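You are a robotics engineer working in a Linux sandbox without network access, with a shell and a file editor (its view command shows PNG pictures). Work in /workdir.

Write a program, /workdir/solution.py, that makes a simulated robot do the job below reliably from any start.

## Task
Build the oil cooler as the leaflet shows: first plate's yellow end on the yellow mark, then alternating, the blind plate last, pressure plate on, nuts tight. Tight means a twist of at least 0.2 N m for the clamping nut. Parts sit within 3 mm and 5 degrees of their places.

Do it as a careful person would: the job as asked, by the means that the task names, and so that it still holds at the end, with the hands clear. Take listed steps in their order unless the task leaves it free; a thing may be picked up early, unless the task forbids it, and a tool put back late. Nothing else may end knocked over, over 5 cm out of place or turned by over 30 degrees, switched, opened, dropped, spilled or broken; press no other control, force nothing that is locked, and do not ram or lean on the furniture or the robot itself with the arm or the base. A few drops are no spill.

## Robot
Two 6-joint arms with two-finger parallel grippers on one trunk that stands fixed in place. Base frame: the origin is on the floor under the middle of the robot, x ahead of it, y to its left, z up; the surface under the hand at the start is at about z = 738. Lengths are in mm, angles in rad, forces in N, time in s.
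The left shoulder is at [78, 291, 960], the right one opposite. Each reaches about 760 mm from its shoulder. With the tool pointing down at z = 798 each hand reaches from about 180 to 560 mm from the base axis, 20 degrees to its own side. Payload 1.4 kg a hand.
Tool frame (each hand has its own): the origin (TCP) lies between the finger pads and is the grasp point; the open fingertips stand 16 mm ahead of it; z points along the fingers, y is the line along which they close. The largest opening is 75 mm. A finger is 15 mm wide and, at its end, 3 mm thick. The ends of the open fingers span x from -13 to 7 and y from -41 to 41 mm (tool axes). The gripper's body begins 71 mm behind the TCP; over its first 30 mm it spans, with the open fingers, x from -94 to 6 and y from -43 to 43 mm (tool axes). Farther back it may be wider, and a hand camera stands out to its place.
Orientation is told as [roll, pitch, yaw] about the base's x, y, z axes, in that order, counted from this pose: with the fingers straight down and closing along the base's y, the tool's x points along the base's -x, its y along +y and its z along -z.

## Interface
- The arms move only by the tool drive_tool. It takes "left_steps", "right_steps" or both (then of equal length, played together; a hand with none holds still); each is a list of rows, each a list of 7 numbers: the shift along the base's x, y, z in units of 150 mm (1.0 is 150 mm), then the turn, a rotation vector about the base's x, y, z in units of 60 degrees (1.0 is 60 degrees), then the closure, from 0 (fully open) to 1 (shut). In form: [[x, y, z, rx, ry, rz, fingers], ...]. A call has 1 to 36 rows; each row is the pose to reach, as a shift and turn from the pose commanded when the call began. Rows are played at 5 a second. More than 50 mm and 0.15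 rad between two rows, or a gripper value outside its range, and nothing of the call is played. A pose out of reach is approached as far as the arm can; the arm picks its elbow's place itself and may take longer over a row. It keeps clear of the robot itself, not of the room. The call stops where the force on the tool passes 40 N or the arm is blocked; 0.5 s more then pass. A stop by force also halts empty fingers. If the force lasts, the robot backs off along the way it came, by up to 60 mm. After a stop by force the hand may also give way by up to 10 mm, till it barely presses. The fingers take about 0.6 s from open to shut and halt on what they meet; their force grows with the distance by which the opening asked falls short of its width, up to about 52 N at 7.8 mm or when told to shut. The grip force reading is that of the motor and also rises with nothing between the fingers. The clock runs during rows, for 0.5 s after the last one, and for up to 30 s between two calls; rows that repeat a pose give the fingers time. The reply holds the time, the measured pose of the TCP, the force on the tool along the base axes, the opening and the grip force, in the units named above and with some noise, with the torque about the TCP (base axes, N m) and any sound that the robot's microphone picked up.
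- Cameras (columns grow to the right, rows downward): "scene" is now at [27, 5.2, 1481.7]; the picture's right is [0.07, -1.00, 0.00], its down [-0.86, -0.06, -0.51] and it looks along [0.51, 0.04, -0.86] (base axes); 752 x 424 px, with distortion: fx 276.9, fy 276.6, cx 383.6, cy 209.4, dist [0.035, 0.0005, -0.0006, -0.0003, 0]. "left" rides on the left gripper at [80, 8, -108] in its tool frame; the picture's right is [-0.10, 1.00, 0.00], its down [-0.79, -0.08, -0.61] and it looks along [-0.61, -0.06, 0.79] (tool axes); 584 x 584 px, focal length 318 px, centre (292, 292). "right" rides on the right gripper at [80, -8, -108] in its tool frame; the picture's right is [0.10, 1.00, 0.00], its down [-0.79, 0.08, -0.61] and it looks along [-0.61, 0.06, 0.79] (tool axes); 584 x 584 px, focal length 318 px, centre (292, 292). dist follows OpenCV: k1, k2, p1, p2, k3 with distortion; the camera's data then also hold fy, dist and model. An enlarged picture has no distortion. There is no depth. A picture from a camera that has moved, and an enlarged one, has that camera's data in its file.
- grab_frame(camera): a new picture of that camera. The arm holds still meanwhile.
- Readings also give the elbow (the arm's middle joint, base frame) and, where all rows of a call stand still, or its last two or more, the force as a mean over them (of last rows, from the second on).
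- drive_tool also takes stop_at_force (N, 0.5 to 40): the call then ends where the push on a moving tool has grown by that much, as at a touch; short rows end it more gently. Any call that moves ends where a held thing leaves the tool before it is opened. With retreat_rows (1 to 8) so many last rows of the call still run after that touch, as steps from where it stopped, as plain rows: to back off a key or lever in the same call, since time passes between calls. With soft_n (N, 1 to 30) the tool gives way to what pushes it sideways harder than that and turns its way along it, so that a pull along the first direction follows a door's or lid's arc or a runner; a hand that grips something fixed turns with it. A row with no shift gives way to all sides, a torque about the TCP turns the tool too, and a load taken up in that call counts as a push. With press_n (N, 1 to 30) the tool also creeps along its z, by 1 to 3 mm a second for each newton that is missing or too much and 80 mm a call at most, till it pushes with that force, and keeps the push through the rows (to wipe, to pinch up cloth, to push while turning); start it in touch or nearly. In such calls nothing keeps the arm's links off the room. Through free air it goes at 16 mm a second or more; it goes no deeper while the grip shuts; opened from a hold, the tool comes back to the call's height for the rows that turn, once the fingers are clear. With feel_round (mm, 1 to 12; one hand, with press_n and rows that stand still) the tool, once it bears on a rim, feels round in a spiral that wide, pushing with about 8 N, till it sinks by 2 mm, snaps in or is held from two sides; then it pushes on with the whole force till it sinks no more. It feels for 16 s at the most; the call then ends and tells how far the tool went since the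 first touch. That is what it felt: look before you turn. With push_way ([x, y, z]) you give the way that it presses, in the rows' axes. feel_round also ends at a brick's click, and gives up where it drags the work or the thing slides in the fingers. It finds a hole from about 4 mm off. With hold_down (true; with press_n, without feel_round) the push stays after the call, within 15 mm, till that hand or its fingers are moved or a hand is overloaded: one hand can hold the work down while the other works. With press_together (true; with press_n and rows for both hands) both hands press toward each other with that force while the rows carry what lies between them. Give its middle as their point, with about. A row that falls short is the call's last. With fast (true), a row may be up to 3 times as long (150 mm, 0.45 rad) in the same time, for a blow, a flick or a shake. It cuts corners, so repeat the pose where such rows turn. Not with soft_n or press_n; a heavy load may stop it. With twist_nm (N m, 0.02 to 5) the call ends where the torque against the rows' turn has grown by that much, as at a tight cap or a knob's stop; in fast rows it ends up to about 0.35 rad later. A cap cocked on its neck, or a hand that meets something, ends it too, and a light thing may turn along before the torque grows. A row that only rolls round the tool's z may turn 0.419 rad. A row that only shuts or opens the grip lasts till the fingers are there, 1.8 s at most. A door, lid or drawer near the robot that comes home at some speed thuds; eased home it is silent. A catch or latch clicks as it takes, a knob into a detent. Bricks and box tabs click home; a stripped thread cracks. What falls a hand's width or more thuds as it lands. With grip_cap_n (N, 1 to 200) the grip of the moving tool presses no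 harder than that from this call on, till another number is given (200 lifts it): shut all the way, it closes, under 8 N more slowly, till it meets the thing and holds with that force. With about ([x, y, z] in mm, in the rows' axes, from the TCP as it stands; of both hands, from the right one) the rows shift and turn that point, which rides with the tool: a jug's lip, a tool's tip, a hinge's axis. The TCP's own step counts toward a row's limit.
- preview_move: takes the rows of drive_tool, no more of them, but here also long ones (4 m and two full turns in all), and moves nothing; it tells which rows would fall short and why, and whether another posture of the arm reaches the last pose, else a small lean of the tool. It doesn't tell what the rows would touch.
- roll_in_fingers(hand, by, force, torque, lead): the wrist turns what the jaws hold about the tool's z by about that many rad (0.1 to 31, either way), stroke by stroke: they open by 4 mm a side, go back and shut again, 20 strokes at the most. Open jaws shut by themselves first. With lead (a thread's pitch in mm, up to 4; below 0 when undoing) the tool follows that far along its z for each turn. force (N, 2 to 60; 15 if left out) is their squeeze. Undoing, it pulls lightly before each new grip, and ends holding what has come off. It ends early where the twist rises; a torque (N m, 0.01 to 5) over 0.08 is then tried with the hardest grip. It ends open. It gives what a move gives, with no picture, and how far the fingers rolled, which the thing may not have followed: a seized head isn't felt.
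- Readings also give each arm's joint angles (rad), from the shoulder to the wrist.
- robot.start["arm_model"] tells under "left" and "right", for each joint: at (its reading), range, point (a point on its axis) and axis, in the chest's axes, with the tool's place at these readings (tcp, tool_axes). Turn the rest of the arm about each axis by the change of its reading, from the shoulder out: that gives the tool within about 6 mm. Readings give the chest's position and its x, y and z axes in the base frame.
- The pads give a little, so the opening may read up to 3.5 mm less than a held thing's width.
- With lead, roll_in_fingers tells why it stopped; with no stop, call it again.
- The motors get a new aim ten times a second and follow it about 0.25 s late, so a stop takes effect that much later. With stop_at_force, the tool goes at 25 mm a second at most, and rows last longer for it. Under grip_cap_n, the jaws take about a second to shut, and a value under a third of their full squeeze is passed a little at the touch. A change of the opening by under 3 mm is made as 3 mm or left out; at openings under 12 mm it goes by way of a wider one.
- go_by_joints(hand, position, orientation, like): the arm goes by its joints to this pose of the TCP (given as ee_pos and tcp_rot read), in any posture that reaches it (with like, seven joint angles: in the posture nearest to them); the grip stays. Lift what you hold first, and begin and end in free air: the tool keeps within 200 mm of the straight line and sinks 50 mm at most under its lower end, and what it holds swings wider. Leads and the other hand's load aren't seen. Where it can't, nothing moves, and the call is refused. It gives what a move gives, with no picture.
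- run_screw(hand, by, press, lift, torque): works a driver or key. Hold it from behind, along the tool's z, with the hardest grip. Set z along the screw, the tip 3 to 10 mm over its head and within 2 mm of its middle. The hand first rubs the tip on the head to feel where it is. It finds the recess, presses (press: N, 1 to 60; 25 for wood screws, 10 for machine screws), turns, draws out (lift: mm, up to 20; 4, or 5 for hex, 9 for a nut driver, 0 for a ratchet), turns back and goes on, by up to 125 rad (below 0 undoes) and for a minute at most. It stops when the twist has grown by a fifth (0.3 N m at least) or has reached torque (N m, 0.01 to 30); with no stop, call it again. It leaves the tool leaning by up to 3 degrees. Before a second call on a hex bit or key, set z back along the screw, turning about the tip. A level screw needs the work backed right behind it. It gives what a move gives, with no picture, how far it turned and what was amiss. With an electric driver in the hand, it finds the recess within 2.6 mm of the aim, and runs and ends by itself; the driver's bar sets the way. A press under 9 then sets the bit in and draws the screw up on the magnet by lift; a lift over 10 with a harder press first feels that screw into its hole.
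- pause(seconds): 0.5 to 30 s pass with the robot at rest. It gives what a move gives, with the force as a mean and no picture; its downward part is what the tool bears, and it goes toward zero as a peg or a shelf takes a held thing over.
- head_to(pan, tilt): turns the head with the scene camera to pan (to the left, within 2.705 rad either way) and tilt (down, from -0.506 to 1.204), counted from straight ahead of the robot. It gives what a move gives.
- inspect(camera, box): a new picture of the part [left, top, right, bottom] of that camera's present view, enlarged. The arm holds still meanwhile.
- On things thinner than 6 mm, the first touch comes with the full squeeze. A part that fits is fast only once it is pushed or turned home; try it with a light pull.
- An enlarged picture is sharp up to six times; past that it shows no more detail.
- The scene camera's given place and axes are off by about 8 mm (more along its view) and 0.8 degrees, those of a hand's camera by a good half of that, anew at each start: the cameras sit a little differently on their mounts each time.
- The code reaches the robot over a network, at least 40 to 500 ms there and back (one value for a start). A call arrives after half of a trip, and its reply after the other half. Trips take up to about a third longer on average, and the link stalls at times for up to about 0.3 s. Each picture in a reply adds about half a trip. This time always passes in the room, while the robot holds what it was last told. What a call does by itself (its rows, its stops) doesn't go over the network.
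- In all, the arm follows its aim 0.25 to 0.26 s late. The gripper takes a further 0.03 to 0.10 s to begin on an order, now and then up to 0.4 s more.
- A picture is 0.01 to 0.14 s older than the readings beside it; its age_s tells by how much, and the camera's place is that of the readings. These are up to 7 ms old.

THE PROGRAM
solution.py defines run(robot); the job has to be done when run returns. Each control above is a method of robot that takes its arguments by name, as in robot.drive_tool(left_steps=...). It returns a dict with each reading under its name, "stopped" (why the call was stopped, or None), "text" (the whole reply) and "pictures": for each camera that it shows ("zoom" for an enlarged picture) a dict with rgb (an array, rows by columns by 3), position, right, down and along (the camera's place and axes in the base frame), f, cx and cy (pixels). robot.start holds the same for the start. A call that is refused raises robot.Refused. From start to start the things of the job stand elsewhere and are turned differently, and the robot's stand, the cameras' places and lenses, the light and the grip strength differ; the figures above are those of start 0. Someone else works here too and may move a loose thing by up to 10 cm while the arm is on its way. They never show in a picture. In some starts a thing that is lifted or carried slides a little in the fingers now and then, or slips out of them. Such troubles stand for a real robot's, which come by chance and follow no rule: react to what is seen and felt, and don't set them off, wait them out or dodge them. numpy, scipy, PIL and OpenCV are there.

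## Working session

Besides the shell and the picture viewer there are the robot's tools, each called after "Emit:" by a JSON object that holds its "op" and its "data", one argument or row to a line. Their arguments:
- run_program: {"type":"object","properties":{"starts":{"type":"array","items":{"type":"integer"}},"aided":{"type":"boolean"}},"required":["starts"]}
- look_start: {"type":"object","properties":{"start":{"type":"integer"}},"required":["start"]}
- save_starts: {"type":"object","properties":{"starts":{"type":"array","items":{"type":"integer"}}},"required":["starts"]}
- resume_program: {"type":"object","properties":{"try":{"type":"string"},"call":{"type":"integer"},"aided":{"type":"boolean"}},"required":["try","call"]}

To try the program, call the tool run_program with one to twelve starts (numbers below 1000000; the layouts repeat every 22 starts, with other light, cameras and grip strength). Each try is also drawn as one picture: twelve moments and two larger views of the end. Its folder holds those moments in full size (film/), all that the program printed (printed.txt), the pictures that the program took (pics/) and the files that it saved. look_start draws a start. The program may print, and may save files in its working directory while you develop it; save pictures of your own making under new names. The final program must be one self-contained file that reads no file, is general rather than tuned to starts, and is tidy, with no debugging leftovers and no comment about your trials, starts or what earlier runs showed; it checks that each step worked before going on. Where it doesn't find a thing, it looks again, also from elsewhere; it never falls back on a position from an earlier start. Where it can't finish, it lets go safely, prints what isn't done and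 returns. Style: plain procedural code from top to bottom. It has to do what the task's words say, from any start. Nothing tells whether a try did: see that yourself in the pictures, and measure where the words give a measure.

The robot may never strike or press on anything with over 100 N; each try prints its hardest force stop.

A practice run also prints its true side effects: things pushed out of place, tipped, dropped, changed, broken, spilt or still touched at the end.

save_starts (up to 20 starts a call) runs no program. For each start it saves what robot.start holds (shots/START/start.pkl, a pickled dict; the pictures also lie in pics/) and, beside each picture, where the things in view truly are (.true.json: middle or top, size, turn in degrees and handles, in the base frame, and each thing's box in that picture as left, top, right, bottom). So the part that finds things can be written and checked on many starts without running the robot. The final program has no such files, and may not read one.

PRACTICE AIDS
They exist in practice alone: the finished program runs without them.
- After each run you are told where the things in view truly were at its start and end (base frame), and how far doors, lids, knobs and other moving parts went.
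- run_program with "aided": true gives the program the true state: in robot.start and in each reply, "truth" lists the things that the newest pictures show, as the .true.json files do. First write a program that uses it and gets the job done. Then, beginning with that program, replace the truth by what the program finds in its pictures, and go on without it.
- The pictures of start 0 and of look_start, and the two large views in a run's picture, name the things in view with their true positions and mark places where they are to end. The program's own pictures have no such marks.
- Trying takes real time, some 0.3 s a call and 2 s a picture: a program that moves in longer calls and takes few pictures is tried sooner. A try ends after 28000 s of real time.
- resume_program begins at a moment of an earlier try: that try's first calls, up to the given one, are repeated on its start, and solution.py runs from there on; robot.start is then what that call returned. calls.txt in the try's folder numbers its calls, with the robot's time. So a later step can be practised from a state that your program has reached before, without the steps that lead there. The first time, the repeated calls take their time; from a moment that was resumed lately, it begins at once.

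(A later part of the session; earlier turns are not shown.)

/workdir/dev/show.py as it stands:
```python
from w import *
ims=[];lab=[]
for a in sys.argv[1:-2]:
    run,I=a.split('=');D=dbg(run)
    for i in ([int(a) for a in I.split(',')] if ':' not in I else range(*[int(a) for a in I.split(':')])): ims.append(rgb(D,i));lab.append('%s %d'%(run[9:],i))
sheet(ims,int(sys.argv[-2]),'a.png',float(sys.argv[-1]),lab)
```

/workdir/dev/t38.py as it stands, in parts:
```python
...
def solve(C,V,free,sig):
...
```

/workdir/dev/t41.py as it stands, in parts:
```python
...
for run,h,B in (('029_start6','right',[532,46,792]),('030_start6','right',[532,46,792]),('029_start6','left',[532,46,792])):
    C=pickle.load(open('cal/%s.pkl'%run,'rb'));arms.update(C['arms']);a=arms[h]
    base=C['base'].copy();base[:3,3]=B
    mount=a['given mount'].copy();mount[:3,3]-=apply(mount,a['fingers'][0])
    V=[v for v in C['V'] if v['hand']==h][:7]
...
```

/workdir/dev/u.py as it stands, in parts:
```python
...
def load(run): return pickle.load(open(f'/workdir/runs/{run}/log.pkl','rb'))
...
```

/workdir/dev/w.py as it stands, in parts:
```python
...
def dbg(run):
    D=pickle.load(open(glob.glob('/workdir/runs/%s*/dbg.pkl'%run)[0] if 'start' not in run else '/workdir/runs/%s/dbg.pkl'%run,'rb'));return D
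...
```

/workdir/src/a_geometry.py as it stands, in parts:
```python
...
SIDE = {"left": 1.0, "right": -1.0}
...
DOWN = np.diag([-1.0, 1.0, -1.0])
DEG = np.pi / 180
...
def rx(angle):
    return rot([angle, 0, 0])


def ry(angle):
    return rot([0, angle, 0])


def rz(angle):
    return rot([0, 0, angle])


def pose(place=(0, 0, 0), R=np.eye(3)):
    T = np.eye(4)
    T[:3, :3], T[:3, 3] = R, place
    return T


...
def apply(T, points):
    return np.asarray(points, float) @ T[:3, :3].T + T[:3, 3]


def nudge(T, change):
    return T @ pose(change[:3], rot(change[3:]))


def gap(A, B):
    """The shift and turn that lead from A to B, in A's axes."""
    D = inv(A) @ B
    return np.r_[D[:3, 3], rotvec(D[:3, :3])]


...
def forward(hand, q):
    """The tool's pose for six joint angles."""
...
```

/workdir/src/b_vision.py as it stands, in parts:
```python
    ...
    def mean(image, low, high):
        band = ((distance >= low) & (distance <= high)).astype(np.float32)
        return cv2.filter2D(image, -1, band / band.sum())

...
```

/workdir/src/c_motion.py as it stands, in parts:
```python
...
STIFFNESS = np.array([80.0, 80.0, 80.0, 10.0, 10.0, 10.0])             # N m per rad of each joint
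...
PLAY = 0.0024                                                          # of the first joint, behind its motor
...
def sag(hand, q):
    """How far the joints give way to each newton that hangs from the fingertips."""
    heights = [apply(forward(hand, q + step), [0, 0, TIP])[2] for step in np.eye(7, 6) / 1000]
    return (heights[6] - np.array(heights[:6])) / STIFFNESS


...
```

Emit:
{"op": "run_program", "data": {
  "starts": [6,11,13,15],
  "aided": true
}}

```text
start 6: the program ran to its end; ended at 557 s after 396 calls; force stops 0; side effects: none; picture: runs/031_start6/film.png
truly, at the start (base frame, mm): channel plate middle [356.0, 295.0, 756.0], turned -87.0 degrees; channel plate middle [444.0, 300.0, 756.0], turned -87.0 degrees; channel plate middle [532.0, 304.0, 756.0], turned -87.0 degrees; channel plate middle [620.0, 309.0, 756.0], turned -87.0 degrees; channel plate middle [388.0, -201.0, 756.0], turned -82.0 degrees; channel plate middle [475.0, -189.0, 756.0], turned -82.0 degrees; channel plate middle [562.0, -178.0, 756.0], turned -82.0 degrees; channel plate middle [649.0, -166.0, 756.0], turned -82.0 degrees; blind plate middle [647.0, 70.0, 756.0], turned -96.0 degrees; pressure plate middle [381.0, 42.0, 757.0], turned -86.0 degrees; clamping nut middle [409.0, 437.0, 748.0], turned -80.0 degrees; clamping nut middle [525.0, 436.0, 748.0], turned -77.0 degrees; clamping nut middle [491.0, -353.0, 748.0], turned -70.0 degrees; clamping nut middle [631.0, -357.0, 748.0], turned -163.0 degrees; plate rest middle [519.0, -183.0, 747.0], turned -82.0 degrees; plate rest middle [488.0, 302.0, 747.0], turned -87.0 degrees
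truly, at the end (base frame, mm): channel plate middle [356.0, 295.0, 756.0], turned -87.0 degrees; channel plate middle [444.0, 300.0, 756.0], turned -87.0 degrees; channel plate middle [532.0, 304.0, 756.0], turned -87.0 degrees; channel plate middle [620.0, 309.0, 756.0], turned -87.0 degrees; channel plate middle [388.0, -201.0, 756.0], turned -82.0 degrees; channel plate middle [475.0, -189.0, 756.0], turned -82.0 degrees; channel plate middle [562.0, -178.0, 756.0], turned -82.0 degrees; channel plate middle [649.0, -166.0, 756.0], turned -82.0 degrees; blind plate middle [647.0, 70.0, 756.0], turned -96.0 degrees; pressure plate middle [381.0, 42.0, 757.0], turned -86.0 degrees; clamping nut middle [409.0, 437.0, 748.0], turned -80.0 degrees; clamping nut middle [525.0, 436.0, 748.0], turned -77.0 degrees; clamping nut middle [491.0, -353.0, 748.0], turned -70.0 degrees; clamping nut middle [631.0, -357.0, 748.0], turned -163.0 degrees; retaining cap middle [397.0, -584.0, 748.0], turned -88.0 degrees; distance tube middle [493.0, -551.0, 823.0], turned -88.0 degrees

start 11: the program ran to its end; ended at 657 s after 395 calls; force stops 0; side effects: none; picture: runs/031_start11/film.png
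truly, at the start (base frame, mm): channel plate middle [367.0, 207.0, 762.0], turned -89.0 degrees; channel plate middle [455.0, 209.0, 762.0], turned -89.0 degrees; channel plate middle [543.0, 210.0, 762.0], turned -89.0 degrees; channel plate middle [631.0, 212.0, 762.0], turned -89.0 degrees; channel plate middle [350.0, -260.0, 762.0], turned -85.0 degrees; channel plate middle [438.0, -252.0, 762.0], turned -85.0 degrees; channel plate middle [525.0, -244.0, 762.0], turned -85.0 degrees; channel plate middle [613.0, -236.0, 762.0], turned -85.0 degrees; blind plate middle [626.0, -9.0, 762.0], turned -94.0 degrees; pressure plate middle [371.0, -30.0, 763.0], turned -87.0 degrees; clamping nut middle [443.0, 350.0, 754.0], turned -2.0 degrees; clamping nut middle [584.0, 371.0, 754.0], turned -75.0 degrees; clamping nut middle [389.0, -396.0, 754.0], turned -75.0 degrees; plate rest middle [482.0, -248.0, 753.0], turned -85.0 degrees; distance tube middle [453.0, -491.0, 828.0], turned -90.0 degrees; scrap tray middle [552.0, 583.0, 761.0], turned -90.0 degrees
truly, at the end (base frame, mm): channel plate middle [367.0, 207.0, 762.0], turned -89.0 degrees; channel plate middle [455.0, 209.0, 762.0], turned -89.0 degrees; channel plate middle [543.0, 210.0, 762.0], turned -89.0 degrees; channel plate middle [631.0, 212.0, 762.0], turned -89.0 degrees; channel plate middle [350.0, -260.0, 762.0], turned -85.0 degrees; channel plate middle [438.0, -252.0, 762.0], turned -85.0 degrees; channel plate middle [525.0, -244.0, 762.0], turned -85.0 degrees; channel plate middle [613.0, -236.0, 762.0], turned -85.0 degrees; blind plate middle [626.0, -9.0, 762.0], turned -94.0 degrees; pressure plate middle [371.0, -30.0, 763.0], turned -87.0 degrees; clamping nut middle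 [443.0, 350.0, 754.0], turned -2.0 degrees; clamping nut middle [584.0, 371.0, 754.0], turned -75.0 degrees; clamping nut middle [389.0, -396.0, 754.0], turned -75.0 degrees; clamping nut middle [594.0, -403.0, 754.0], turned -69.0 degrees; distance tube middle [453.0, -491.0, 828.0], turned -90.0 degrees; drive shaft middle [453.0, -549.0, 832.0], turned -90.0 degrees

start 13: the program ran to its end; ended at 528 s after 395 calls; force stops 0; side effects: none; picture: runs/031_start13/film.png
truly, at the start (base frame, mm): channel plate middle [364.0, 284.0, 752.0], turned -87.0 degrees; channel plate middle [452.0, 290.0, 752.0], turned -87.0 degrees; channel plate middle [540.0, 295.0, 752.0], turned -87.0 degrees; channel plate middle [628.0, 300.0, 752.0], turned -87.0 degrees; channel plate middle [339.0, -192.0, 752.0], turned -83.0 degrees; channel plate middle [427.0, -181.0, 752.0], turned -83.0 degrees; channel plate middle [514.0, -171.0, 752.0], turned -83.0 degrees; channel plate middle [601.0, -161.0, 752.0], turned -83.0 degrees; blind plate middle [637.0, 84.0, 752.0], turned -87.0 degrees; pressure plate middle [357.0, 59.0, 753.0], turned -90.0 degrees; clamping nut middle [372.0, 455.0, 744.0], turned -64.0 degrees; clamping nut middle [555.0, 449.0, 744.0], turned -64.0 degrees; clamping nut middle [438.0, -324.0, 744.0], turned -84.0 degrees; clamping nut middle [537.0, -325.0, 744.0], turned 18.0 degrees; distance tube middle [434.0, -409.0, 818.0], turned -91.0 degrees; drive shaft middle [433.0, -467.0, 822.0], turned -91.0 degrees
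truly, at the end (base frame, mm): channel plate middle [364.0, 284.0, 752.0], turned -87.0 degrees; channel plate middle [452.0, 290.0, 752.0], turned -87.0 degrees; channel plate middle [540.0, 295.0, 752.0], turned -87.0 degrees; channel plate middle [628.0, 300.0, 752.0], turned -87.0 degrees; channel plate middle [339.0, -192.0, 752.0], turned -83.0 degrees; channel plate middle [427.0, -181.0, 752.0], turned -83.0 degrees; channel plate middle [514.0, -171.0, 752.0], turned -83.0 degrees; channel plate middle [601.0, -161.0, 752.0], turned -83.0 degrees; blind plate middle [637.0, 84.0, 752.0], turned -87.0 degrees; pressure plate middle [357.0, 59.0, 753.0], turned -90.0 degrees; clamping nut middle [372.0, 455.0, 744.0], turned -64.0 degrees; clamping nut middle [555.0, 449.0, 744.0], turned -64.0 degrees; clamping nut middle [438.0, -324.0, 744.0], turned -84.0 degrees; clamping nut middle [537.0, -325.0, 744.0], turned 18.0 degrees; retaining cap middle [335.0, -554.0, 743.0], turned -91.0 degrees; filter candle middle [404.0, -607.0, 807.0], turned -91.0 degrees

start 15: the program ran to its end; ended at 554 s after 395 calls; force stops 0; side effects: none; picture: runs/031_start15/film.png
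truly, at the start (base frame, mm): channel plate middle [353.0, 291.0, 746.0], turned -92.0 degrees; channel plate middle [441.0, 288.0, 746.0], turned -92.0 degrees; channel plate middle [529.0, 286.0, 746.0], turned -92.0 degrees; channel plate middle [617.0, 283.0, 746.0], turned -92.0 degrees; channel plate middle [333.0, -206.0, 746.0], turned -90.0 degrees; channel plate middle [421.0, -206.0, 746.0], turned -90.0 degrees; channel plate middle [509.0, -206.0, 746.0], turned -90.0 degrees; channel plate middle [597.0, -206.0, 746.0], turned -90.0 degrees; blind plate middle [614.0, 73.0, 746.0], turned -83.0 degrees; pressure plate middle [361.0, 65.0, 747.0], turned -89.0 degrees; clamping nut middle [359.0, 418.0, 738.0], turned -73.0 degrees; clamping nut middle [524.0, 415.0, 738.0], turned -101.0 degrees; clamping nut middle [449.0, -363.0, 738.0], turned -108.0 degrees; plate rest middle [465.0, -206.0, 737.0], turned -90.0 degrees; plate rest middle [485.0, 287.0, 737.0], turned -92.0 degrees; distance tube middle [424.0, -433.0, 812.0], turned -92.0 degrees
truly, at the end (base frame, mm): channel plate middle [353.0, 291.0, 746.0], turned -92.0 degrees; channel plate middle [441.0, 288.0, 746.0], turned -92.0 degrees; channel plate middle [529.0, 286.0, 746.0], turned -92.0 degrees; channel plate middle [617.0, 283.0, 746.0], turned -92.0 degrees; channel plate middle [333.0, -206.0, 746.0], turned -90.0 degrees; channel plate middle [421.0, -206.0, 746.0], turned -90.0 degrees; channel plate middle [509.0, -206.0, 746.0], turned -90.0 degrees; channel plate middle [597.0, -206.0, 746.0], turned -90.0 degrees; blind plate middle [614.0, 73.0, 746.0], turned -83.0 degrees; pressure plate middle [361.0, 65.0, 747.0], turned -89.0 degrees; clamping nut middle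 [359.0, 418.0, 738.0], turned -73.0 degrees; clamping nut middle [524.0, 415.0, 738.0], turned -101.0 degrees; clamping nut middle [449.0, -363.0, 738.0], turned -108.0 degrees; clamping nut middle [548.0, -362.0, 738.0], turned -58.0 degrees; distance tube middle [421.0, -549.0, 812.0], turned -92.0 degrees; filter candle middle [391.0, -631.0, 802.0], turned -92.0 degrees
```

```bash
cd /workdir/dev && cat > t42.py <<'E'
from w import *
W=np.array([0.6,0.6,0.5,.003,.003,.003])
def frames(hand,q):
    s=SIDE[hand];F=[pose([60,300*s,960])];F.append(F[0]@pose(R=rz(-s*q[0])));F.append(F[1]@pose([20,0,0],ry(q[1])))
    F.append(F[2]@pose([0,0,264],ry(q[2])));F.append(F[3]@pose(252.2*np.array([np.cos(1.811),0,np.sin(1.811)]),ry(q[3]-np.pi)))
    F.append(F[4]@pose([0,0,-74],rx(s*(q[4]-np.pi/2))));F.append(F[5]@pose(R=rz(s*q[5])));F.append(F[6]@pose(R=DOWN)@pose([44,0,166.3]))
    assert np.allclose(F[-1],forward(hand,q),atol=1e-6)
    return F
def adj(B,F):
    T=inv(B)@F;R=T[:3,:3];p=T[:3,3];A=np.zeros((6,6));A[:3,:3]=A[3:,3:]=R;A[:3,3:]=np.cross(p,R.T).T;return A/W[:,None]
def data(run,hand):
    D=dbg(run);B=D['world']['base'];a=D['arms'][hand];r=[];cols={};Q=[]
    for v in D['out']:
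        if v['hand']!=hand or v['quality']<.8: continue
        q=v['q'];F=frames(hand,q+a['offsets']);cam=F[-1]@a['mount'];r.append(gap(B,cam@v['seen'])/W);Q.append(q)
        c={}
        for n,f in list(enumerate(F[:6]))+[('cam',cam)]:
            for k,x in zip(['x','y','z','rx','ry','rz'],adj(B,f).T): c['F%s%s'%(n,k)]=x
        s=SIDE[hand];J=[adj(B,F[j+1])[:,k]*g for j,(k,g) in enumerate(((5,-s),(4,1),(4,1),(4,1),(3,s),(5,s)))]
        tq=sag(hand,q)*STIFFNESS
        for j in range(6):
            c['j%d'%j]=J[j]
            if j: c['j%d*torque'%j]=J[j]*tq[j]
            for k in range(6): c['j%d*q%d'%(j,k)]=J[j]*q[k]
            for n in (1,2,3,4,6):
                c['j%d*sin%d'%(j,n)]=J[j]*np.sin(n*q[j]);c['j%d*cos%d'%(j,n)]=J[j]*np.cos(n*q[j])
        c['focal']=c['Fcamz']*v['seen'][2,3]
        for k,x in c.items(): cols.setdefault(k,[]).append(x)
    return np.concatenate(r),{k:np.concatenate(x) for k,x in cols.items()},np.array(Q)
def ls(r,cols,S):
    A=np.array([cols[k] for k in S]).T;x=np.linalg.lstsq(A/norm(A,axis=0),-r,rcond=1e-6)[0]/norm(A,axis=0);return x,r+A@x
BASE=['F0'+k for k in('x','y','z')]+['j%d'%j for j in range(5)]+['Fcam'+k for k in('x','y','z','rx','ry','rz')]
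if __name__=='__main__':
  for run in sys.argv[1:]:
    for hand in SIDE:
        r,cols,Q=data(run,hand);S=list(BASE)
        e=ls(r,cols,S)[1];out='%s %s n=%d rms %s:'%(run,hand[0],len(Q),(e.reshape(-1,6).std(0)*W*[1,1,1,1e3,1e3,1e3]).round(1))
        for it in range(5):
            sc=sorted((ls(r,cols,S+[k])[1].std(),k) for k in cols if k not in S);S.append(sc[0][1]);out+=' %s %.2f'%sc[0][::-1]+(' (%s %.2f)'%sc[1][::-1] if it==0 else '')
        x,e=ls(r,cols,S);print(out,'\n     ',['%.3f'%v for v in x[len(BASE):]],(e.reshape(-1,6).std(0)*W*[1,1,1,1e3,1e3,1e3]).round(1))
  print(Q.min(0),Q.max(0))
E
python t42.py 031_start{6,11,13,15}
```

```text
031_start6 l n=60 rms [0.9 0.7 0.8 2.7 2.7 1.6]: F0ry 0.78 (j4*q0 1.01) F1x 0.66 F0rx 0.61 j1*torque 0.57 j4*sin4 0.53 
      ['-0.014', '-3.354', '0.003', '0.014', '-0.002'] [0.3 0.3 0.3 1.9 1.4 1.2]
031_start6 r n=59 rms [1.9 2.7 1.3 2.9 2.7 3.7]: j1*q0 2.37 (F0ry 2.42) F4z 2.26 F2rz 2.16 j5*q1 2.08 j4*q1 1.97 
      ['0.013', '8.100', '-0.025', '0.019', '-0.009'] [1.6 2.  0.7 2.8 2.7 3.4]
031_start11 l n=59 rms [1.  0.9 1.1 3.2 4.3 2.2]: F0ry 0.77 (j4*q0 1.30) F1x 0.67 j4*sin4 0.63 j1*torque 0.58 j4*torque 0.56 
      ['-0.029', '-3.238', '-0.001', '0.016', '0.023'] [0.3 0.3 0.4 1.7 1.6 1.2]
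031_start11 r n=58 rms [2.2 1.4 1.  3.5 3.3 4.7]: F0ry 1.96 (j2*sin1 2.08) j2*sin1 1.81 j2*sin3 1.71 F3rx 1.62 F2z 1.57 
      ['-0.018', '-0.091', '-0.012', '-0.007', '-2.980'] [1.6 0.7 0.6 2.6 2.9 4.8]
031_start13 l n=60 rms [0.9 0.8 0.8 2.6 3.4 1.7]: F0ry 0.84 (j4*q0 1.09) F1x 0.73 j4*cos3 0.64 F4z 0.55 j1*torque 0.53 
      ['-0.020', '-1.979', '-0.005', '3.723', '0.009'] [0.3 0.3 0.3 2.  1.2 0.7]
031_start13 r n=54 rms [1.  1.4 1.2 3.  3.7 2.2]: F0ry 1.34 (j1*q0 1.53) j2*sin1 1.24 j2*cos2 1.14 j1*torque 1.10 F2rz 1.05 
      ['-0.020', '-0.157', '-0.043', '0.019', '-0.007'] [0.5 0.9 0.6 3.  2.8 2. ]
031_start15 l n=58 rms [1.  1.3 0.9 2.9 3.  2.3]: F0ry 1.26 (F1x 1.42) j2*q1 1.11 j3*torque 1.04 j4*torque 0.93 j2*sin1 0.89 
      ['-0.021', '0.009', '0.055', '0.060', '-0.013'] [0.4 0.7 0.7 2.4 1.6 1.4]
031_start15 r n=59 rms [0.8 0.5 0.7 2.3 2.7 1.9]: F0ry 0.81 (F0rx 0.89) j4*torque 0.73 j1*torque 0.58 F4z 0.54 j1*q5 0.52 
      ['-0.016', '0.065', '0.021', '3.072', '-0.000'] [0.3 0.3 0.4 1.6 0.9 1. ]
[ 0.08 -0.09  0.56  0.19  0.91 -1.75] [0.95 1.03 2.08 1.36 2.1  1.84]
```

```bash
cd /workdir/dev && cat > t43.py <<'E'
from t42 import *
for run,hand in (('031_start6','right'),('031_start11','right'),('031_start13','right'),('031_start15','left'),('031_start6','left')):
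    r,cols,Q=data(run,hand);S=BASE+['F0ry','F0rx','F1x','j1*torque','j4*torque','F4z'];n=len(Q)
    A0=np.array([cols[k] for k in S]).T;res=[]
    def per(ks):
        A=np.hstack([A0]+[cols[k][:,None]*np.repeat(np.eye(n),6,0) for k in ks]);N=norm(A,axis=0)
        x=np.linalg.lstsq(A/N,-r,rcond=1e-6)[0]/N;return (r+A@x).std(),x[len(S):].reshape(-1,n)
    res=sorted((per([k])[0],k) for k in cols if k[0]=='F' and not k.startswith('F0') or len(k)==2)
    print(run,hand,'%.2f'%ls(r,cols,S)[1].std(),['%s %.2f'%(k,v) for v,k in res[:6]])
    k=res[0][1];res2=sorted((per([k,k2])[0],k2) for _,k2 in res[1:]);print('   then',['%s %.2f'%(k,v) for v,k in res2[:4]])
    x=per([k])[1][0];x=(x-np.median(x))*(1000 if 'r' in k or k[0]=='j' else 1)
    print('  in order',x.round(0).astype(int).tolist())
    print('  corr',[round(np.corrcoef(x,Q[:,j])[0,1],2) for j in range(6)])
E
python t43.py
```

```text
031_start6 right 2.28 ['F1rz 1.09', 'j0 1.09', 'F3rx 1.15', 'F2rz 1.24', 'F2rx 1.26', 'F1y 1.38']
   then ['F2z 0.48', 'F4x 0.54', 'F5x 0.54', 'F4ry 0.56']
  in order [-1, -2, -1, 0, 0, 0, 0, 0, 0, -1, 0, 0, -1, 0, 0, 0, 0, 1, -1, -1, 0, -1, -1, -1, -1, 0, 0, 1, 1, 2, 0, 1, 0, 1, 0, 0, 0, -1, 0, 16, 1, 0, 1, 0, 0, 1, 0, 0, 0, 0, -1, 27, -1, 16, 0, 0, 0, -2, 19]
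  corr [np.float64(-0.18), np.float64(0.52), np.float64(-0.51), np.float64(0.36), np.float64(-0.31), np.float64(0.05)]
031_start11 right 1.85 ['F4x 1.32', 'F5x 1.32', 'F2z 1.33', 'F4ry 1.37', 'j3 1.37', 'F3z 1.37']
   then ['F1rz 0.59', 'j0 0.59', 'F3rx 0.62', 'F2rz 0.74']
  in order [2, 1, -2, 0, -2, -2, -1, 4, -1, -4, -3, 0, 1, 1, 0, -1, 1, 1, 0, -1, 0, 0, 0, 1, 0, 0, 1, 2, 2, 0, 3, 3, 1, 1, 1, 3, 0, 0, 0, -2, -6, -1, 2, 2, 3, -7, -10, -4, -8, 3, 0, -1, -2, -2, -1, 0, 1, -3]
  corr [np.float64(-0.23), np.float64(-0.44), np.float64(0.44), np.float64(-0.12), np.float64(-0.04), np.float64(0.08)]
031_start13 right 1.20 ['F2z 0.71', 'F3ry 0.77', 'j2 0.77', 'F4x 0.82', 'F5x 0.82', 'F1ry 0.84']
   then ['F4rx 0.48', 'F5rx 0.49', 'j4 0.49', 'F2rz 0.49']
  in order [2, 0, 1, 1, 1, 0, 0, 0, -1, -1, -1, 0, 0, 1, 1, 0, 0, -1, -1, -8, 0, 1, 0, -1, 0, 0, 0, 1, 1, 0, -1, 1, 1, 1, 1, 0, -1, 0, -1, 1, 0, 0, 0, 0, 0, 0, 1, -1, 0, 1, 0, -1, -6, -2]
  corr [np.float64(0.03), np.float64(-0.45), np.float64(0.48), np.float64(-0.52), np.float64(0.27), np.float64(-0.01)]
031_start15 left 0.98 ['F2z 0.59', 'F3ry 0.64', 'j2 0.64', 'F1z 0.65', 'F1ry 0.66', 'F3x 0.68']
   then ['F2rz 0.44', 'F5ry 0.44', 'F3rx 0.44', 'F1rz 0.44']
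  in order [-1, 2, 1, 0, 2, 0, -2, -2, -2, -2, -3, -2, -1, -1, -3, 0, 3, 2, 0, 2, 5, 3, 2, -1, 0, 1, 3, -1, 2, 1, 0, 2, 4, 4, 4, 4, 4, -1, 0, -1, -3, -7, -3, -2, -1, 1, 1, 0, -1, -2, -7, -9, -2, 2, 3, 3, 3, 2]
  corr [np.float64(0.12), np.float64(-0.94), np.float64(0.88), np.float64(-0.54), np.float64(0.21), np.float64(0.18)]
031_start6 left 0.52 ['F1ry 0.40', 'F1z 0.41', 'F4z 0.41', 'F5z 0.42', 'F4ry 0.43', 'j3 0.43']
   then ['F4rx 0.32', 'F3rx 0.33', 'F5rx 0.33', 'j4 0.33']
  in order [15, 9, -55, -86, -64, -109, -54, -13, -78, -42, -75, 5, 20, -3, 29, 28, 23, 49, 66, 47, 14, 31, -2, 15, 52, 13, 8, 38, -4, 9, 45, 19, -38, -34, 35, 24, 12, -49, -74, -21, -51, -17, 21, -5, 2, -38, 37, -11, 2, -20, 25, -14, -38, -67, -41, -75, -61, -26, 38, 63]
  corr [np.float64(-0.22), np.float64(-0.77), np.float64(0.77), np.float64(-0.09), np.float64(-0.27), np.float64(0.23)]
```

```bash
cd /workdir/dev && cat > t44.py <<'E'
from t42 import *
import matplotlib
E
python -c "import matplotlib" 2>&1 | tail -1; cat > t44.py <<'E'
from t42 import *
np.set_printoptions(precision=1)
for run,hand in (('031_start6','right'),('031_start11','right'),('031_start13','right'),('031_start15','left')):
    r,cols,Q=data(run,hand);S=BASE+['F0ry','F0rx','F1x'];n=len(Q)
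    D=dbg(run);B=D['world']['base'];a=D['arms'][hand]
    keep=np.repeat(Q[:,2]>1.0,6)
    x,e=ls(r[keep],{k:v[keep] for k,v in cols.items()},S)
    E=(r+np.array([cols[k] for k in S]).T@x).reshape(-1,6)*W
    print(run,hand,'%.2f'%e.std(),a['offsets']/DEG)
    for i in np.argsort(Q[:,2])[:13]:
        T=forward(hand,Q[i]);Rz=rz(-SIDE[hand]*Q[i,0]);w=B[:3,:3]@E[i,3:];p=B[:3,:3]@E[i,:3]+np.cross(w,T[:3,3]-B[:3,3])
        print('   ',np.round(Q[i],2).tolist(),'true-model at tcp (rad,tan,z)',-Rz.T@p,-Rz.T@w*1000)
E
python t44.py
```

```text
ModuleNotFoundError: No module named 'matplotlib'
031_start6 right 0.63 [-0.9  1.  -0.4  4.1 -0.1 -2.3]
    [0.66, 1.01, 0.53, 1.29, 1.19, -0.62] true-model at tcp (rad,tan,z) [-7.  15.8 -0.5] [ 2.9  7.7 18.8]
    [0.41, 0.84, 0.69, 1.27, 0.95, 0.37] true-model at tcp (rad,tan,z) [-5.6  8.5  0.1] [-0.7  3.3 10.3]
    [0.87, 0.89, 0.71, 1.25, 1.93, -0.32] true-model at tcp (rad,tan,z) [ 0.5 -0.4  0.7] [0.5 2.5 1.2]
    [0.82, 0.97, 0.71, 1.05, 2.06, -0.74] true-model at tcp (rad,tan,z) [ 0.3 -0.9  0.8] [0.4 1.2 0.8]
    [0.34, 0.99, 0.73, 0.87, 1.17, 1.46] true-model at tcp (rad,tan,z) [-6.2 10.  -1.3] [ 4.8  6.7 12.1]
    [0.09, 0.94, 0.75, 1.03, 0.89, -1.31] true-model at tcp (rad,tan,z) [-5.4  7.7 -2.4] [ 0.8  9.7 11. ]
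    [0.54, 0.71, 0.82, 1.28, 1.15, 0.4] true-model at tcp (rad,tan,z) [-0.5  0.9 -0.3] [-3.6 -0.7 -0.5]
    [0.63, 0.54, 1.0, 1.34, 1.66, 1.27] true-model at tcp (rad,tan,z) [ 0.1 -0.7  1.1] [ 2.1 -2.9  1. ]
    [0.55, 0.74, 1.02, 1.19, 1.39, 1.66] true-model at tcp (rad,tan,z) [-0.7  0.3 -0.4] [-2.7 -1.1 -0. ]
    [0.39, 0.71, 1.06, 0.94, 1.31, -1.28] true-model at tcp (rad,tan,z) [-0.1 -0.2 -0.6] [-0.4  3.2 -1.4]
    [0.6, 0.62, 1.07, 0.83, 1.41, 0.18] true-model at tcp (rad,tan,z) [0.5 0.2 0.4] [-2.2  4.1 -1.5]
    [0.81, 0.7, 1.09, 0.85, 1.94, -0.42] true-model at tcp (rad,tan,z) [ 0.5 -1.1 -0.1] [3.9 2.9 1.7]
    [0.68, 0.58, 1.1, 0.91, 1.69, 0.88] true-model at tcp (rad,tan,z) [ 0.3 -0.3  0.1] [0.3 2.8 2.1]
031_start11 right 0.73 [-0.9  3.1 -3.6  6.5  2.8  0.9]
    [0.88, 0.88, 0.64, 1.29, 2.21, 1.77] true-model at tcp (rad,tan,z) [-2.5 -1.2 -0.1] [ 3.1  3.9 -3.7]
    [-0.01, 0.91, 0.65, 1.33, 1.12, -0.76] true-model at tcp (rad,tan,z) [-11.4 -11.5  -4.1] [  0.4  12.9 -22. ]
    [0.41, 0.83, 0.71, 1.25, 0.9, 0.3] true-model at tcp (rad,tan,z) [-7.  -4.4 -2.1] [  0.4   9.5 -18.1]
    [0.59, 0.82, 0.72, 1.23, 1.29, 0.75] true-model at tcp (rad,tan,z) [-5.7 -2.5 -1.9] [  1.    8.9 -13. ]
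    [0.82, 0.94, 0.73, 1.03, 2.02, -0.79] true-model at tcp (rad,tan,z) [-4.  -1.2 -0.2] [ 1.4  5.6 -6.7]
    [0.87, 0.86, 0.75, 1.21, 1.88, -0.37] true-model at tcp (rad,tan,z) [-1.1  0.  -0.1] [0.2 5.  0.1]
    [0.93, 0.62, 0.85, 1.19, 1.76, 0.3] true-model at tcp (rad,tan,z) [-0.1  0.4  0.8] [-1.4  1.9  4.1]
    [0.54, 0.68, 0.87, 1.24, 1.1, 0.34] true-model at tcp (rad,tan,z) [-3.  -0.8 -0.6] [-2.4  4.9 -5.5]
    [0.63, 0.51, 1.07, 1.29, 1.61, 1.22] true-model at tcp (rad,tan,z) [ 0.7 -0.1  0.7] [-0.5  1.1  1.8]
    [0.39, 0.68, 1.12, 0.9, 1.26, -1.33] true-model at tcp (rad,tan,z) [-1.4 -0.7 -0.2] [ 0.7  3.5 -2.7]
    [0.75, 0.59, 1.14, 0.96, 1.94, 0.64] true-model at tcp (rad,tan,z) [-0.5 -0.1  0.1] [2.3 1.7 2.6]
    [0.81, 0.66, 1.14, 0.81, 1.89, -0.47] true-model at tcp (rad,tan,z) [ 0.1 -0.1  0.5] [1.9 3.9 0.7]
    [0.68, 0.54, 1.16, 0.87, 1.65, 0.83] true-model at tcp (rad,tan,z) [-0.   0.2  0. ] [-1.2  2.1  1.7]
031_start13 right 0.79 [-0.6  0.9 -2.2  5.4  0.6 -3.4]
    [0.65, 1.0, 0.55, 1.27, 1.18, -0.59] true-model at tcp (rad,tan,z) [-5.3  4.9 -3.4] [1.3 7.3 1.5]
    [0.4, 0.84, 0.7, 1.27, 0.94, 0.38] true-model at tcp (rad,tan,z) [-3.7  2.2 -2.3] [-1.2  5.2  0.5]
    [0.87, 0.9, 0.71, 1.24, 1.92, -0.29] true-model at tcp (rad,tan,z) [-0.  -0.4  1. ] [ 0.5 -1.   2.3]
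    [0.59, 0.85, 0.73, 1.24, 1.33, 0.83] true-model at tcp (rad,tan,z) [-1.8  1.8 -0.4] [-3.3  2.2 -0.9]
    [0.94, 0.75, 0.77, 1.12, 1.9, 0.34] true-model at tcp (rad,tan,z) [ 0.9 -0.   0.8] [-0.7  3.3  0.9]
    [0.92, 0.66, 0.83, 1.21, 1.79, 0.37] true-model at tcp (rad,tan,z) [1.2 0.2 1.2] [-1.5  2.4 -0.8]
    [0.53, 0.7, 0.84, 1.28, 1.14, 0.42] true-model at tcp (rad,tan,z) [-0.5  0.9 -0.6] [-3.8 -3.4 -0.9]
    [0.95, 0.75, 0.88, 1.06, 1.59, 0.26] true-model at tcp (rad,tan,z) [0.6 0.5 0.7] [-3.8  3.7 -0.2]
    [0.94, 0.72, 0.94, 1.09, 1.77, 1.38] true-model at tcp (rad,tan,z) [ 1.2 -0.3 -0.1] [0.8 6.5 1.8]
    [0.62, 0.61, 1.0, 1.1, 1.39, -1.8] true-model at tcp (rad,tan,z) [ 0.3 -0.9 -1.7] [ 5.8  2.  -0.7]
    [0.62, 0.54, 1.04, 1.32, 1.65, 1.29] true-model at tcp (rad,tan,z) [0.1 0.3 1. ] [-3.8 -1.6 -1.1]
    [0.55, 0.73, 1.07, 1.16, 1.39, 1.69] true-model at tcp (rad,tan,z) [-0.5  0.9 -0.4] [-4.1  0.4  0.1]
    [0.6, 0.62, 1.1, 0.81, 1.4, 0.2] true-model at tcp (rad,tan,z) [-0.2  0.4 -0.5] [-2.3  2.3 -1. ]
031_start15 left 0.87 [-0.   0.9 -1.9  5.5  0.9 -0.3]
    [0.59, 0.8, 0.8, 1.34, 1.54, -0.61] true-model at tcp (rad,tan,z) [-2.1 -0.4 -0.5] [-0.3 -0.8 -0.2]
    [0.33, 0.78, 0.86, 1.01, 1.15, 1.3] true-model at tcp (rad,tan,z) [-3.5 -2.3 -1.1] [3.  1.8 0.4]
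    [0.26, 0.89, 0.92, 1.17, 1.03, 1.5] true-model at tcp (rad,tan,z) [-4.8 -2.2 -0. ] [ 1.4  3.5 -0.5]
    [0.61, 0.61, 1.01, 1.09, 1.39, -1.85] true-model at tcp (rad,tan,z) [1. 0. 0.] [0.4 6.1 0.7]
    [0.73, 0.57, 1.14, 0.9, 1.69, -1.1] true-model at tcp (rad,tan,z) [-0.  -0.5  0.2] [ 1.9  1.2 -1.3]
    [0.94, 0.64, 1.15, 0.94, 2.09, 0.82] true-model at tcp (rad,tan,z) [-0.2 -0.2  0.2] [ 0.5  3.5 -3.1]
    [0.63, 0.49, 1.16, 1.02, 1.77, 0.19] true-model at tcp (rad,tan,z) [ 0.1  0.2 -0.3] [-1.8  1.1 -0.6]
    [0.9, 0.56, 1.21, 1.12, 1.91, -0.23] true-model at tcp (rad,tan,z) [-0.7  0.5 -0. ] [-2.3  0.8 -3.2]
    [-0.07, 0.58, 1.21, 1.06, 0.91, -0.5] true-model at tcp (rad,tan,z) [-0.1  0.1  0.6] [1.1 1.3 3.6]
    [0.12, 0.54, 1.22, 0.94, 1.2, -1.22] true-model at tcp (rad,tan,z) [-0.2  0.1 -1. ] [-0.3  3.8  2.7]
    [0.7, 0.57, 1.23, 0.93, 1.94, 1.07] true-model at tcp (rad,tan,z) [-0.4  0.4  1. ] [-1.9  0.5 -1.6]
    [0.56, 0.52, 1.25, 0.71, 1.5, -1.86] true-model at tcp (rad,tan,z) [ 1.4  0.3 -1.6] [-3.5 10.2  1.6]
    [0.46, 0.54, 1.26, 1.1, 1.18, -0.76] true-model at tcp (rad,tan,z) [-1.  -0.6  0.2] [ 5.5 -2.   0.7]
```

```bash
cd /workdir/dev && for r in 029_start12 029_start7 028_start4; do grep hover ../runs/$r/notes.txt | sed -E 's/  +/ /g; s/\[c[0-9]+ //; s/ [0-9]+s\] hover \[[^]]*\]//' | tr '\n' ';'; echo; done; grep -h 'PLAN' ../runs/029_start{12,7}/notes.txt | grep -v nut | sed -E 's/  +/ /g; s/.*(left|right)/\1/' | cut -c1-44 | tr '\n' ';'; python show.py 029_start6=50,51 029_start7=$(grep hover ../runs/029_start7/notes.txt | tail -1 | sed -E 's/.* p([0-9]+) .*/\1/') 3 1.0
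```

```text
p58 14.59 -1.00;p65 13.58 -1.00;p68 13.35 -1.00;p71 14.19 -1.00;p74 16.59 -1.00;p81 14.38 -1.00;p92 13.17 0.00;p95 14.24 0.00;p98 15.17 0.00;p105 12.50 -8.00;p116 15.61 -1.00;p127 20.18 -1.00;p138 13.20 -1.00;p141 17.12 -1.00;p162 16.63 -1.00;p169 17.59 0.00;p172 22.48 0.00;
p36 19.33 -6.00;p43 18.91 -5.00;p50 18.63 -5.00;p57 19.79 -6.00;p64 21.10 -5.00;p75 17.56 -5.00;p86 21.16 -5.00;p97 20.42 -6.00;p108 18.51 -5.00;p115 27.18 0.00;
p36 18.51 -1.00;p43 16.22 -3.00;p50 19.73 -1.00;p57 19.01 -8.00;p64 18.81 -4.00;p71 16.83 -7.00;p82 21.76 -4.00;p93 17.75 -3.00;p104 18.26 -4.00;p111 24.19 0.00;
left [ 5.48 -0. 6.06 180. 31. -0. ] ;left [ -5.48 0. 6.06 180. 31. 180. ] ;left [ 5.48 -0. 6.06 180. 31. -0. ] ;right [ 4.15 0. 6.62 180. -15. 180. ] [ 400.;left [ -5.48 0. 6.06 180. 31. 180. ] ;right [ -5.48 0.7 2.97 -174.17 30.87 -177. ];right [ -1. 0. 7.3 180. 0. -0. ] [ 400.13 -1;left [ -5.48 0. 6.06 180. 31. 180. ] ;left [ 90.55 18.61 4.04 -171.88 9.9 -178.59];left [ 5.48 -0. 6.06 180. 31. -0. ] ;right [-90.55 19.25 2.22 165.79 9.7 -2.44] [;left [ -5.48 0. 6.06 180. 31. 180. ] ;left [ 96.85 -15.01 1.65 -163.03 -19.19 174.;left [ 96.85 -15.54 1.79 -167.25 -19.54 175.;left [ 5.48 -0. 6.06 180. 31. -0. ] ;left [ 7.14 -0. 19.07 180. 40. -0. ] ;right [ -5.48 0. 6.06 180. 31. 180. ] ;left [ -5.48 0. 6.06 180. 31. 180. ] ;left [ 5.48 -0. 6.06 180. 31. -0. ] ;right [ 5.48 -0. 6.06 180. 31. -0. ] ;left [ 5.48 -0. 6.06 180. 31. -0. ] ;right [ -3.27 0.77 3.8 -174.68 19.92 -178.18;right [ 5.48 -0. 6.06 180. 31. -0. ] ;left [ 90.55 18.61 4.04 -171.88 9.9 -178.59];left [ 5.48 -0. 6.06 180. 31. -0. ] ;right [-88.43 20.02 2.68 160.93 18.98 -6.42];right [ 5.48 -0. 6.06 180. 31. -0. ] ;left [ 92.7 20.07 1.88 -160. 0. -180. ] [546;left [ 5.48 -0. 6.06 180. 31. -0. ] ;left [ 7.99 -0.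 18.4 180. 45. -0. ] ;
```

View /workdir/dev/a.png

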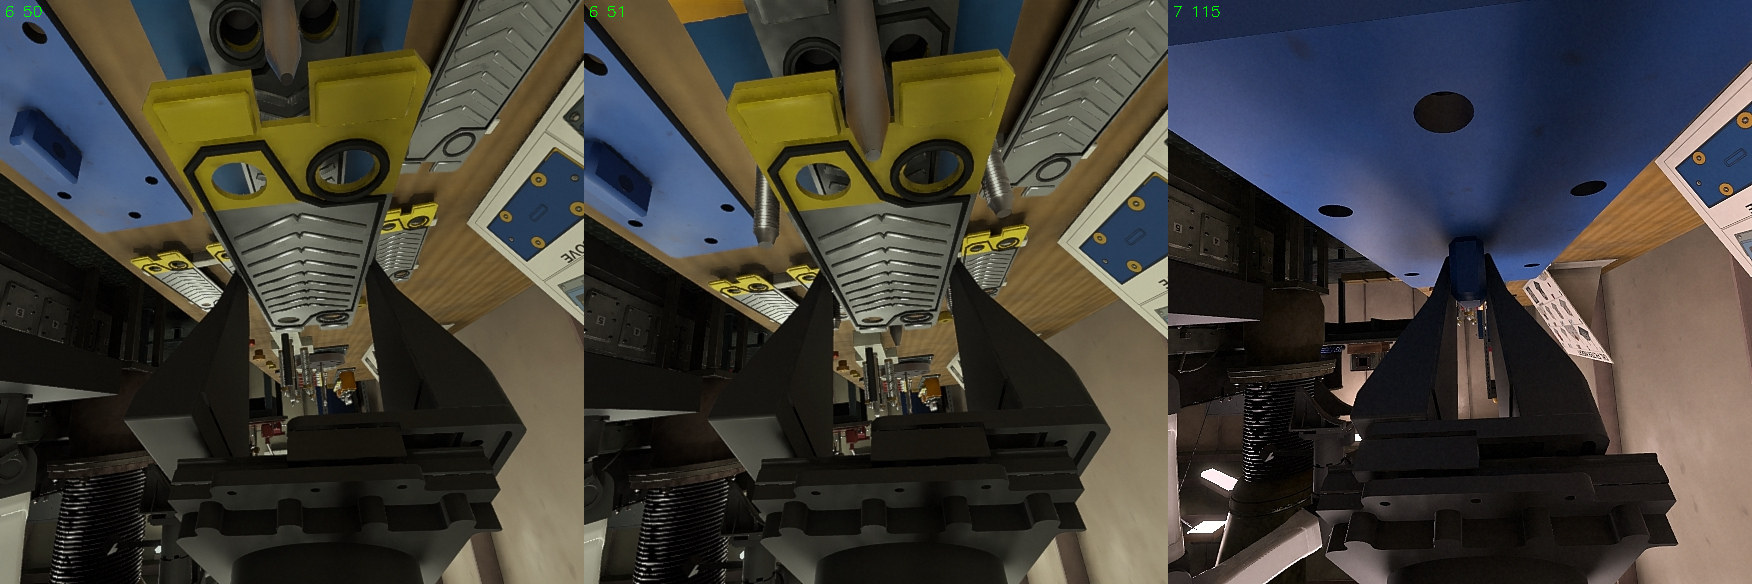

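```bash
cd /workdir/dev && cat > t45.py <<'E'
from t42 import *
def jac(hand,q):
    F=frames(hand,q);s=SIDE[hand];p=F[-1][:3,3]
    ax=[F[j+1][:3,k]*g for j,(k,g) in enumerate(((2,-s),(1,1),(1,1),(1,1),(0,s),(2,s)))]
    return np.array([np.r_[np.cross(a,p-F[j+1][:3,3])/1000,a] for j,a in enumerate(ax)]).T
def load31(run,hand):
    D=dbg(run);V=[v for v in D['out'] if v['hand']==hand and v['quality']>.8]
    for v in V: v['play']=-PLAY
    C=pickle.load(open('cal/%s.pkl'%run.replace('031','030'),'rb'))
    for v,p in zip([v for v in C['V'] if v['hand']==hand],(-1.7,-1.5,2.2,-2.4,2.4)): v['play']=p/1000;V.append(v)
    for v in V: v['J']=jac(hand,v['q']);v['tq']=-v['J'][2]
    return D,V
def fitmodel(D,V,hand,mode,cap0=.1):
    a=D['arms'][hand];B0=D['world']['base']
    sp=np.array([15,15,15,.015]+[.04]*6+[5]*3+[.01]*3+[.015]*3+[.02]*3+[.03]*4+[.5,.5])
    def f(x):
        y=x*sp;B=nudge(B0,[*y[:3],0,0,y[3]]);M=nudge(a['given mount'],y[10:16]);out=[x];cap=cap0*np.exp(y[26]);lam=.02*np.exp(y[27]);f.g=[]
        for v in V:
            J=v['J'];E=y[16:22]
            d=J.T@np.linalg.solve(J@J.T+(lam**2 if 'dls' in mode else 0)*np.eye(6),E)
            g=min(1,cap/(np.abs(d).max()+1e-9)) if 'inf' in mode else min(1,cap/(norm(d)+1e-9)) if 'two' in mode else 1
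            if 'clip' in mode: d=np.clip(d,-cap,cap)
            f.g.append(g)
            q=v['q']+y[4:10]+g*d+np.r_[v['play'],y[22:26]*v['tq'][1:5],0]
            out.append(gap(B,forward(hand,q)@M@v['seen'])/W)
        f.y=y;f.cap=cap;f.lam=lam;f.e=np.array(out[1:]);f.B=B
        return np.concatenate(out+[apply(M,t)/[1.2,.6,1.5] for t in a['fingers']])
    x0=np.zeros(28);x0[16]=.8;x0[20]=-1
    r=least_squares(f,x0,max_nfev=25);f(r.x);return f
if __name__=='__main__':
  for a in sys.argv[2:]:
    run,hand='031_start'+a[:-1],dict(l='left',r='right')[a[-1]];D,V=load31(run,hand)
    for mode in sys.argv[1].split(','):
        f=fitmodel(D,V,hand,mode)
        print(a,mode.ljust(8),'rms %.2f max %.1f cap %.3f lam %.3f gmin %.2f'%(np.sqrt((f.e**2).mean()),np.abs(f.e).max(),f.cap,f.lam,min(f.g)),'E',(f.y[16:22]*1000).round(0),'o',(f.y[4:10]*1000).round(0),'c',(f.y[22:26]*1000).round(0),'B',f.B[:3,3].round(0),flush=True)
E
(python t45.py exact,dls,inf,two,dls+inf 6r 13r > /tmp/a.txt & python t45.py exact,dls,inf,two,dls+inf 11r 15l > /tmp/b.txt; wait); cat /tmp/a.txt /tmp/b.txt
```

```text
6r exact    rms 2.94 max 19.7 cap 0.100 lam 0.020 gmin 1.00 E [ 27. -18.  13.  -2. -11. -19.] o [ -4.   6.   4.  76.  -3. -21.] c [ 9. -7. 14. -2.] B [543.  22. 807.]
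6r dls      rms 2.93 max 19.2 cap 0.100 lam 0.014 gmin 1.00 E [ 29. -17.  13.  -2. -11. -19.] o [ -4.   5.   7.  72.  -4. -22.] c [ 8. -4.  9. -1.] B [544.  23. 806.]
6r inf      rms 1.46 max 5.7 cap 0.183 lam 0.020 gmin 0.41 E [ 26.  -9.   2.  -7. -17. -14.] o [-13.  -3.  31.  62. -11. -25.] c [ 20. -48.  47.  27.] B [543.  29. 795.]
6r two      rms 1.47 max 5.8 cap 0.226 lam 0.020 gmin 0.41 E [ 27.  -9.   2.  -7. -17. -14.] o [-12.  -3.  32.  62. -11. -26.] c [ 20. -49.  49.  28.] B [543.  29. 795.]
6r dls+inf  rms 1.47 max 5.7 cap 0.182 lam 0.003 gmin 0.41 E [ 26.  -9.   2.  -7. -17. -14.] o [-12.  -3.  31.  62. -11. -25.] c [ 20. -48.  47.  27.] B [543.  29. 795.]
13r exact    rms 1.20 max 5.8 cap 0.100 lam 0.020 gmin 1.00 E [ 21.  -6.  12.  -4. -21.  -2.] o [ -7.  -2.  25.  58.  -5. -53.] c [ 21. -50.  67.  26.] B [504.  57. 800.]
13r dls      rms 1.20 max 5.5 cap 0.100 lam 0.011 gmin 1.00 E [ 22.  -6.  13.  -4. -21.  -2.] o [ -7.  -2.  27.  56.  -5. -53.] c [ 21. -48.  63.  26.] B [504.  57. 800.]
13r inf      rms 0.98 max 4.9 cap 0.155 lam 0.020 gmin 0.56 E [ 15.   1.   6.  -2. -24.   2.] o [-13.   5.  21.  61.  -6. -54.] c [ 14. -52.  74.  40.] B [500.  63. 793.]
13r two      rms 0.98 max 4.9 cap 0.183 lam 0.020 gmin 0.55 E [ 15.   1.   6.  -2. -24.   2.] o [-13.   5.  21.  61.  -6. -54.] c [ 14. -52.  75.  40.] B [500.  63. 793.]
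13r dls+inf  rms 0.98 max 4.9 cap 0.154 lam 0.012 gmin 0.59 E [ 15.   1.   6.  -2. -24.   1.] o [-13.   4.  23.  59.  -6. -54.] c [ 14. -51.  73.  41.] B [500.  63. 793.]
11r exact    rms 1.71 max 14.2 cap 0.100 lam 0.020 gmin 1.00 E [ 27.   9.  -3. -12. -23.  12.] o [-14.   9.   4.  99.  29.   7.] c [ 5. -9. -4.  7.] B [522. -15. 798.]
11r dls      rms 1.72 max 14.3 cap 0.100 lam 0.008 gmin 1.00 E [ 27.  10.  -3. -12. -23.  12.] o [-14.   9.   5.  98.  29.   8.] c [ 4. -7. -6.  7.] B [522. -14. 797.]
11r inf      rms 1.53 max 9.4 cap 0.180 lam 0.020 gmin 0.49 E [ 16.  11.   6.  -3. -22.  17.] o [-19.  11.  14.  92.  35.  10.] c [  1. -26.  52.  29.] B [513. -14. 803.]
11r two      rms 1.53 max 9.4 cap 0.216 lam 0.020 gmin 0.48 E [ 16.  11.   6.  -3. -22.  16.] o [-19.  11.  14.  91.  35.  10.] c [  1. -26.  51.  29.] B [513. -15. 804.]
11r dls+inf  rms 1.54 max 9.6 cap 0.179 lam 0.007 gmin 0.50 E [ 16.  11.   6.  -3. -22.  17.] o [-19.  12.  14.  91.  35.  10.] c [  1. -26.  51.  29.] B [513. -14. 803.]
15l exact    rms 1.29 max 9.8 cap 0.100 lam 0.020 gmin 1.00 E [ 20.   8.  20.   6. -17.   2.] o [-2. -3. 15. 84.  6. -3.] c [ 10. -40.  62.  24.] B [493.  54. 808.]
15l dls      rms 1.29 max 10.2 cap 0.100 lam 0.014 gmin 1.00 E [ 21.   6.  17.   6. -17.   2.] o [-2. -3. 17. 82.  5. -3.] c [  9. -39.  62.  24.] B [495.  52. 805.]
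15l inf      rms 0.95 max 3.6 cap 0.173 lam 0.020 gmin 0.46 E [ 20.   3.   5.   7. -18.  -1.] o [-5. -6. 21. 82.  4. -2.] c [ 15. -53.  77.  23.] B [495.  50. 793.]
15l two      rms 0.95 max 3.6 cap 0.211 lam 0.020 gmin 0.46 E [ 20.   3.   5.   7. -18.  -1.] o [-5. -6. 21. 82.  4. -2.] c [ 15. -53.  77.  24.] B [495.  50. 793.]
15l dls+inf  rms 0.96 max 3.6 cap 0.173 lam 0.008 gmin 0.48 E [ 20.   3.   5.   7. -18.  -1.] o [-5. -6. 21. 82.  4. -2.] c [ 14. -53.  77.  23.] B [495.  50. 793.]
```

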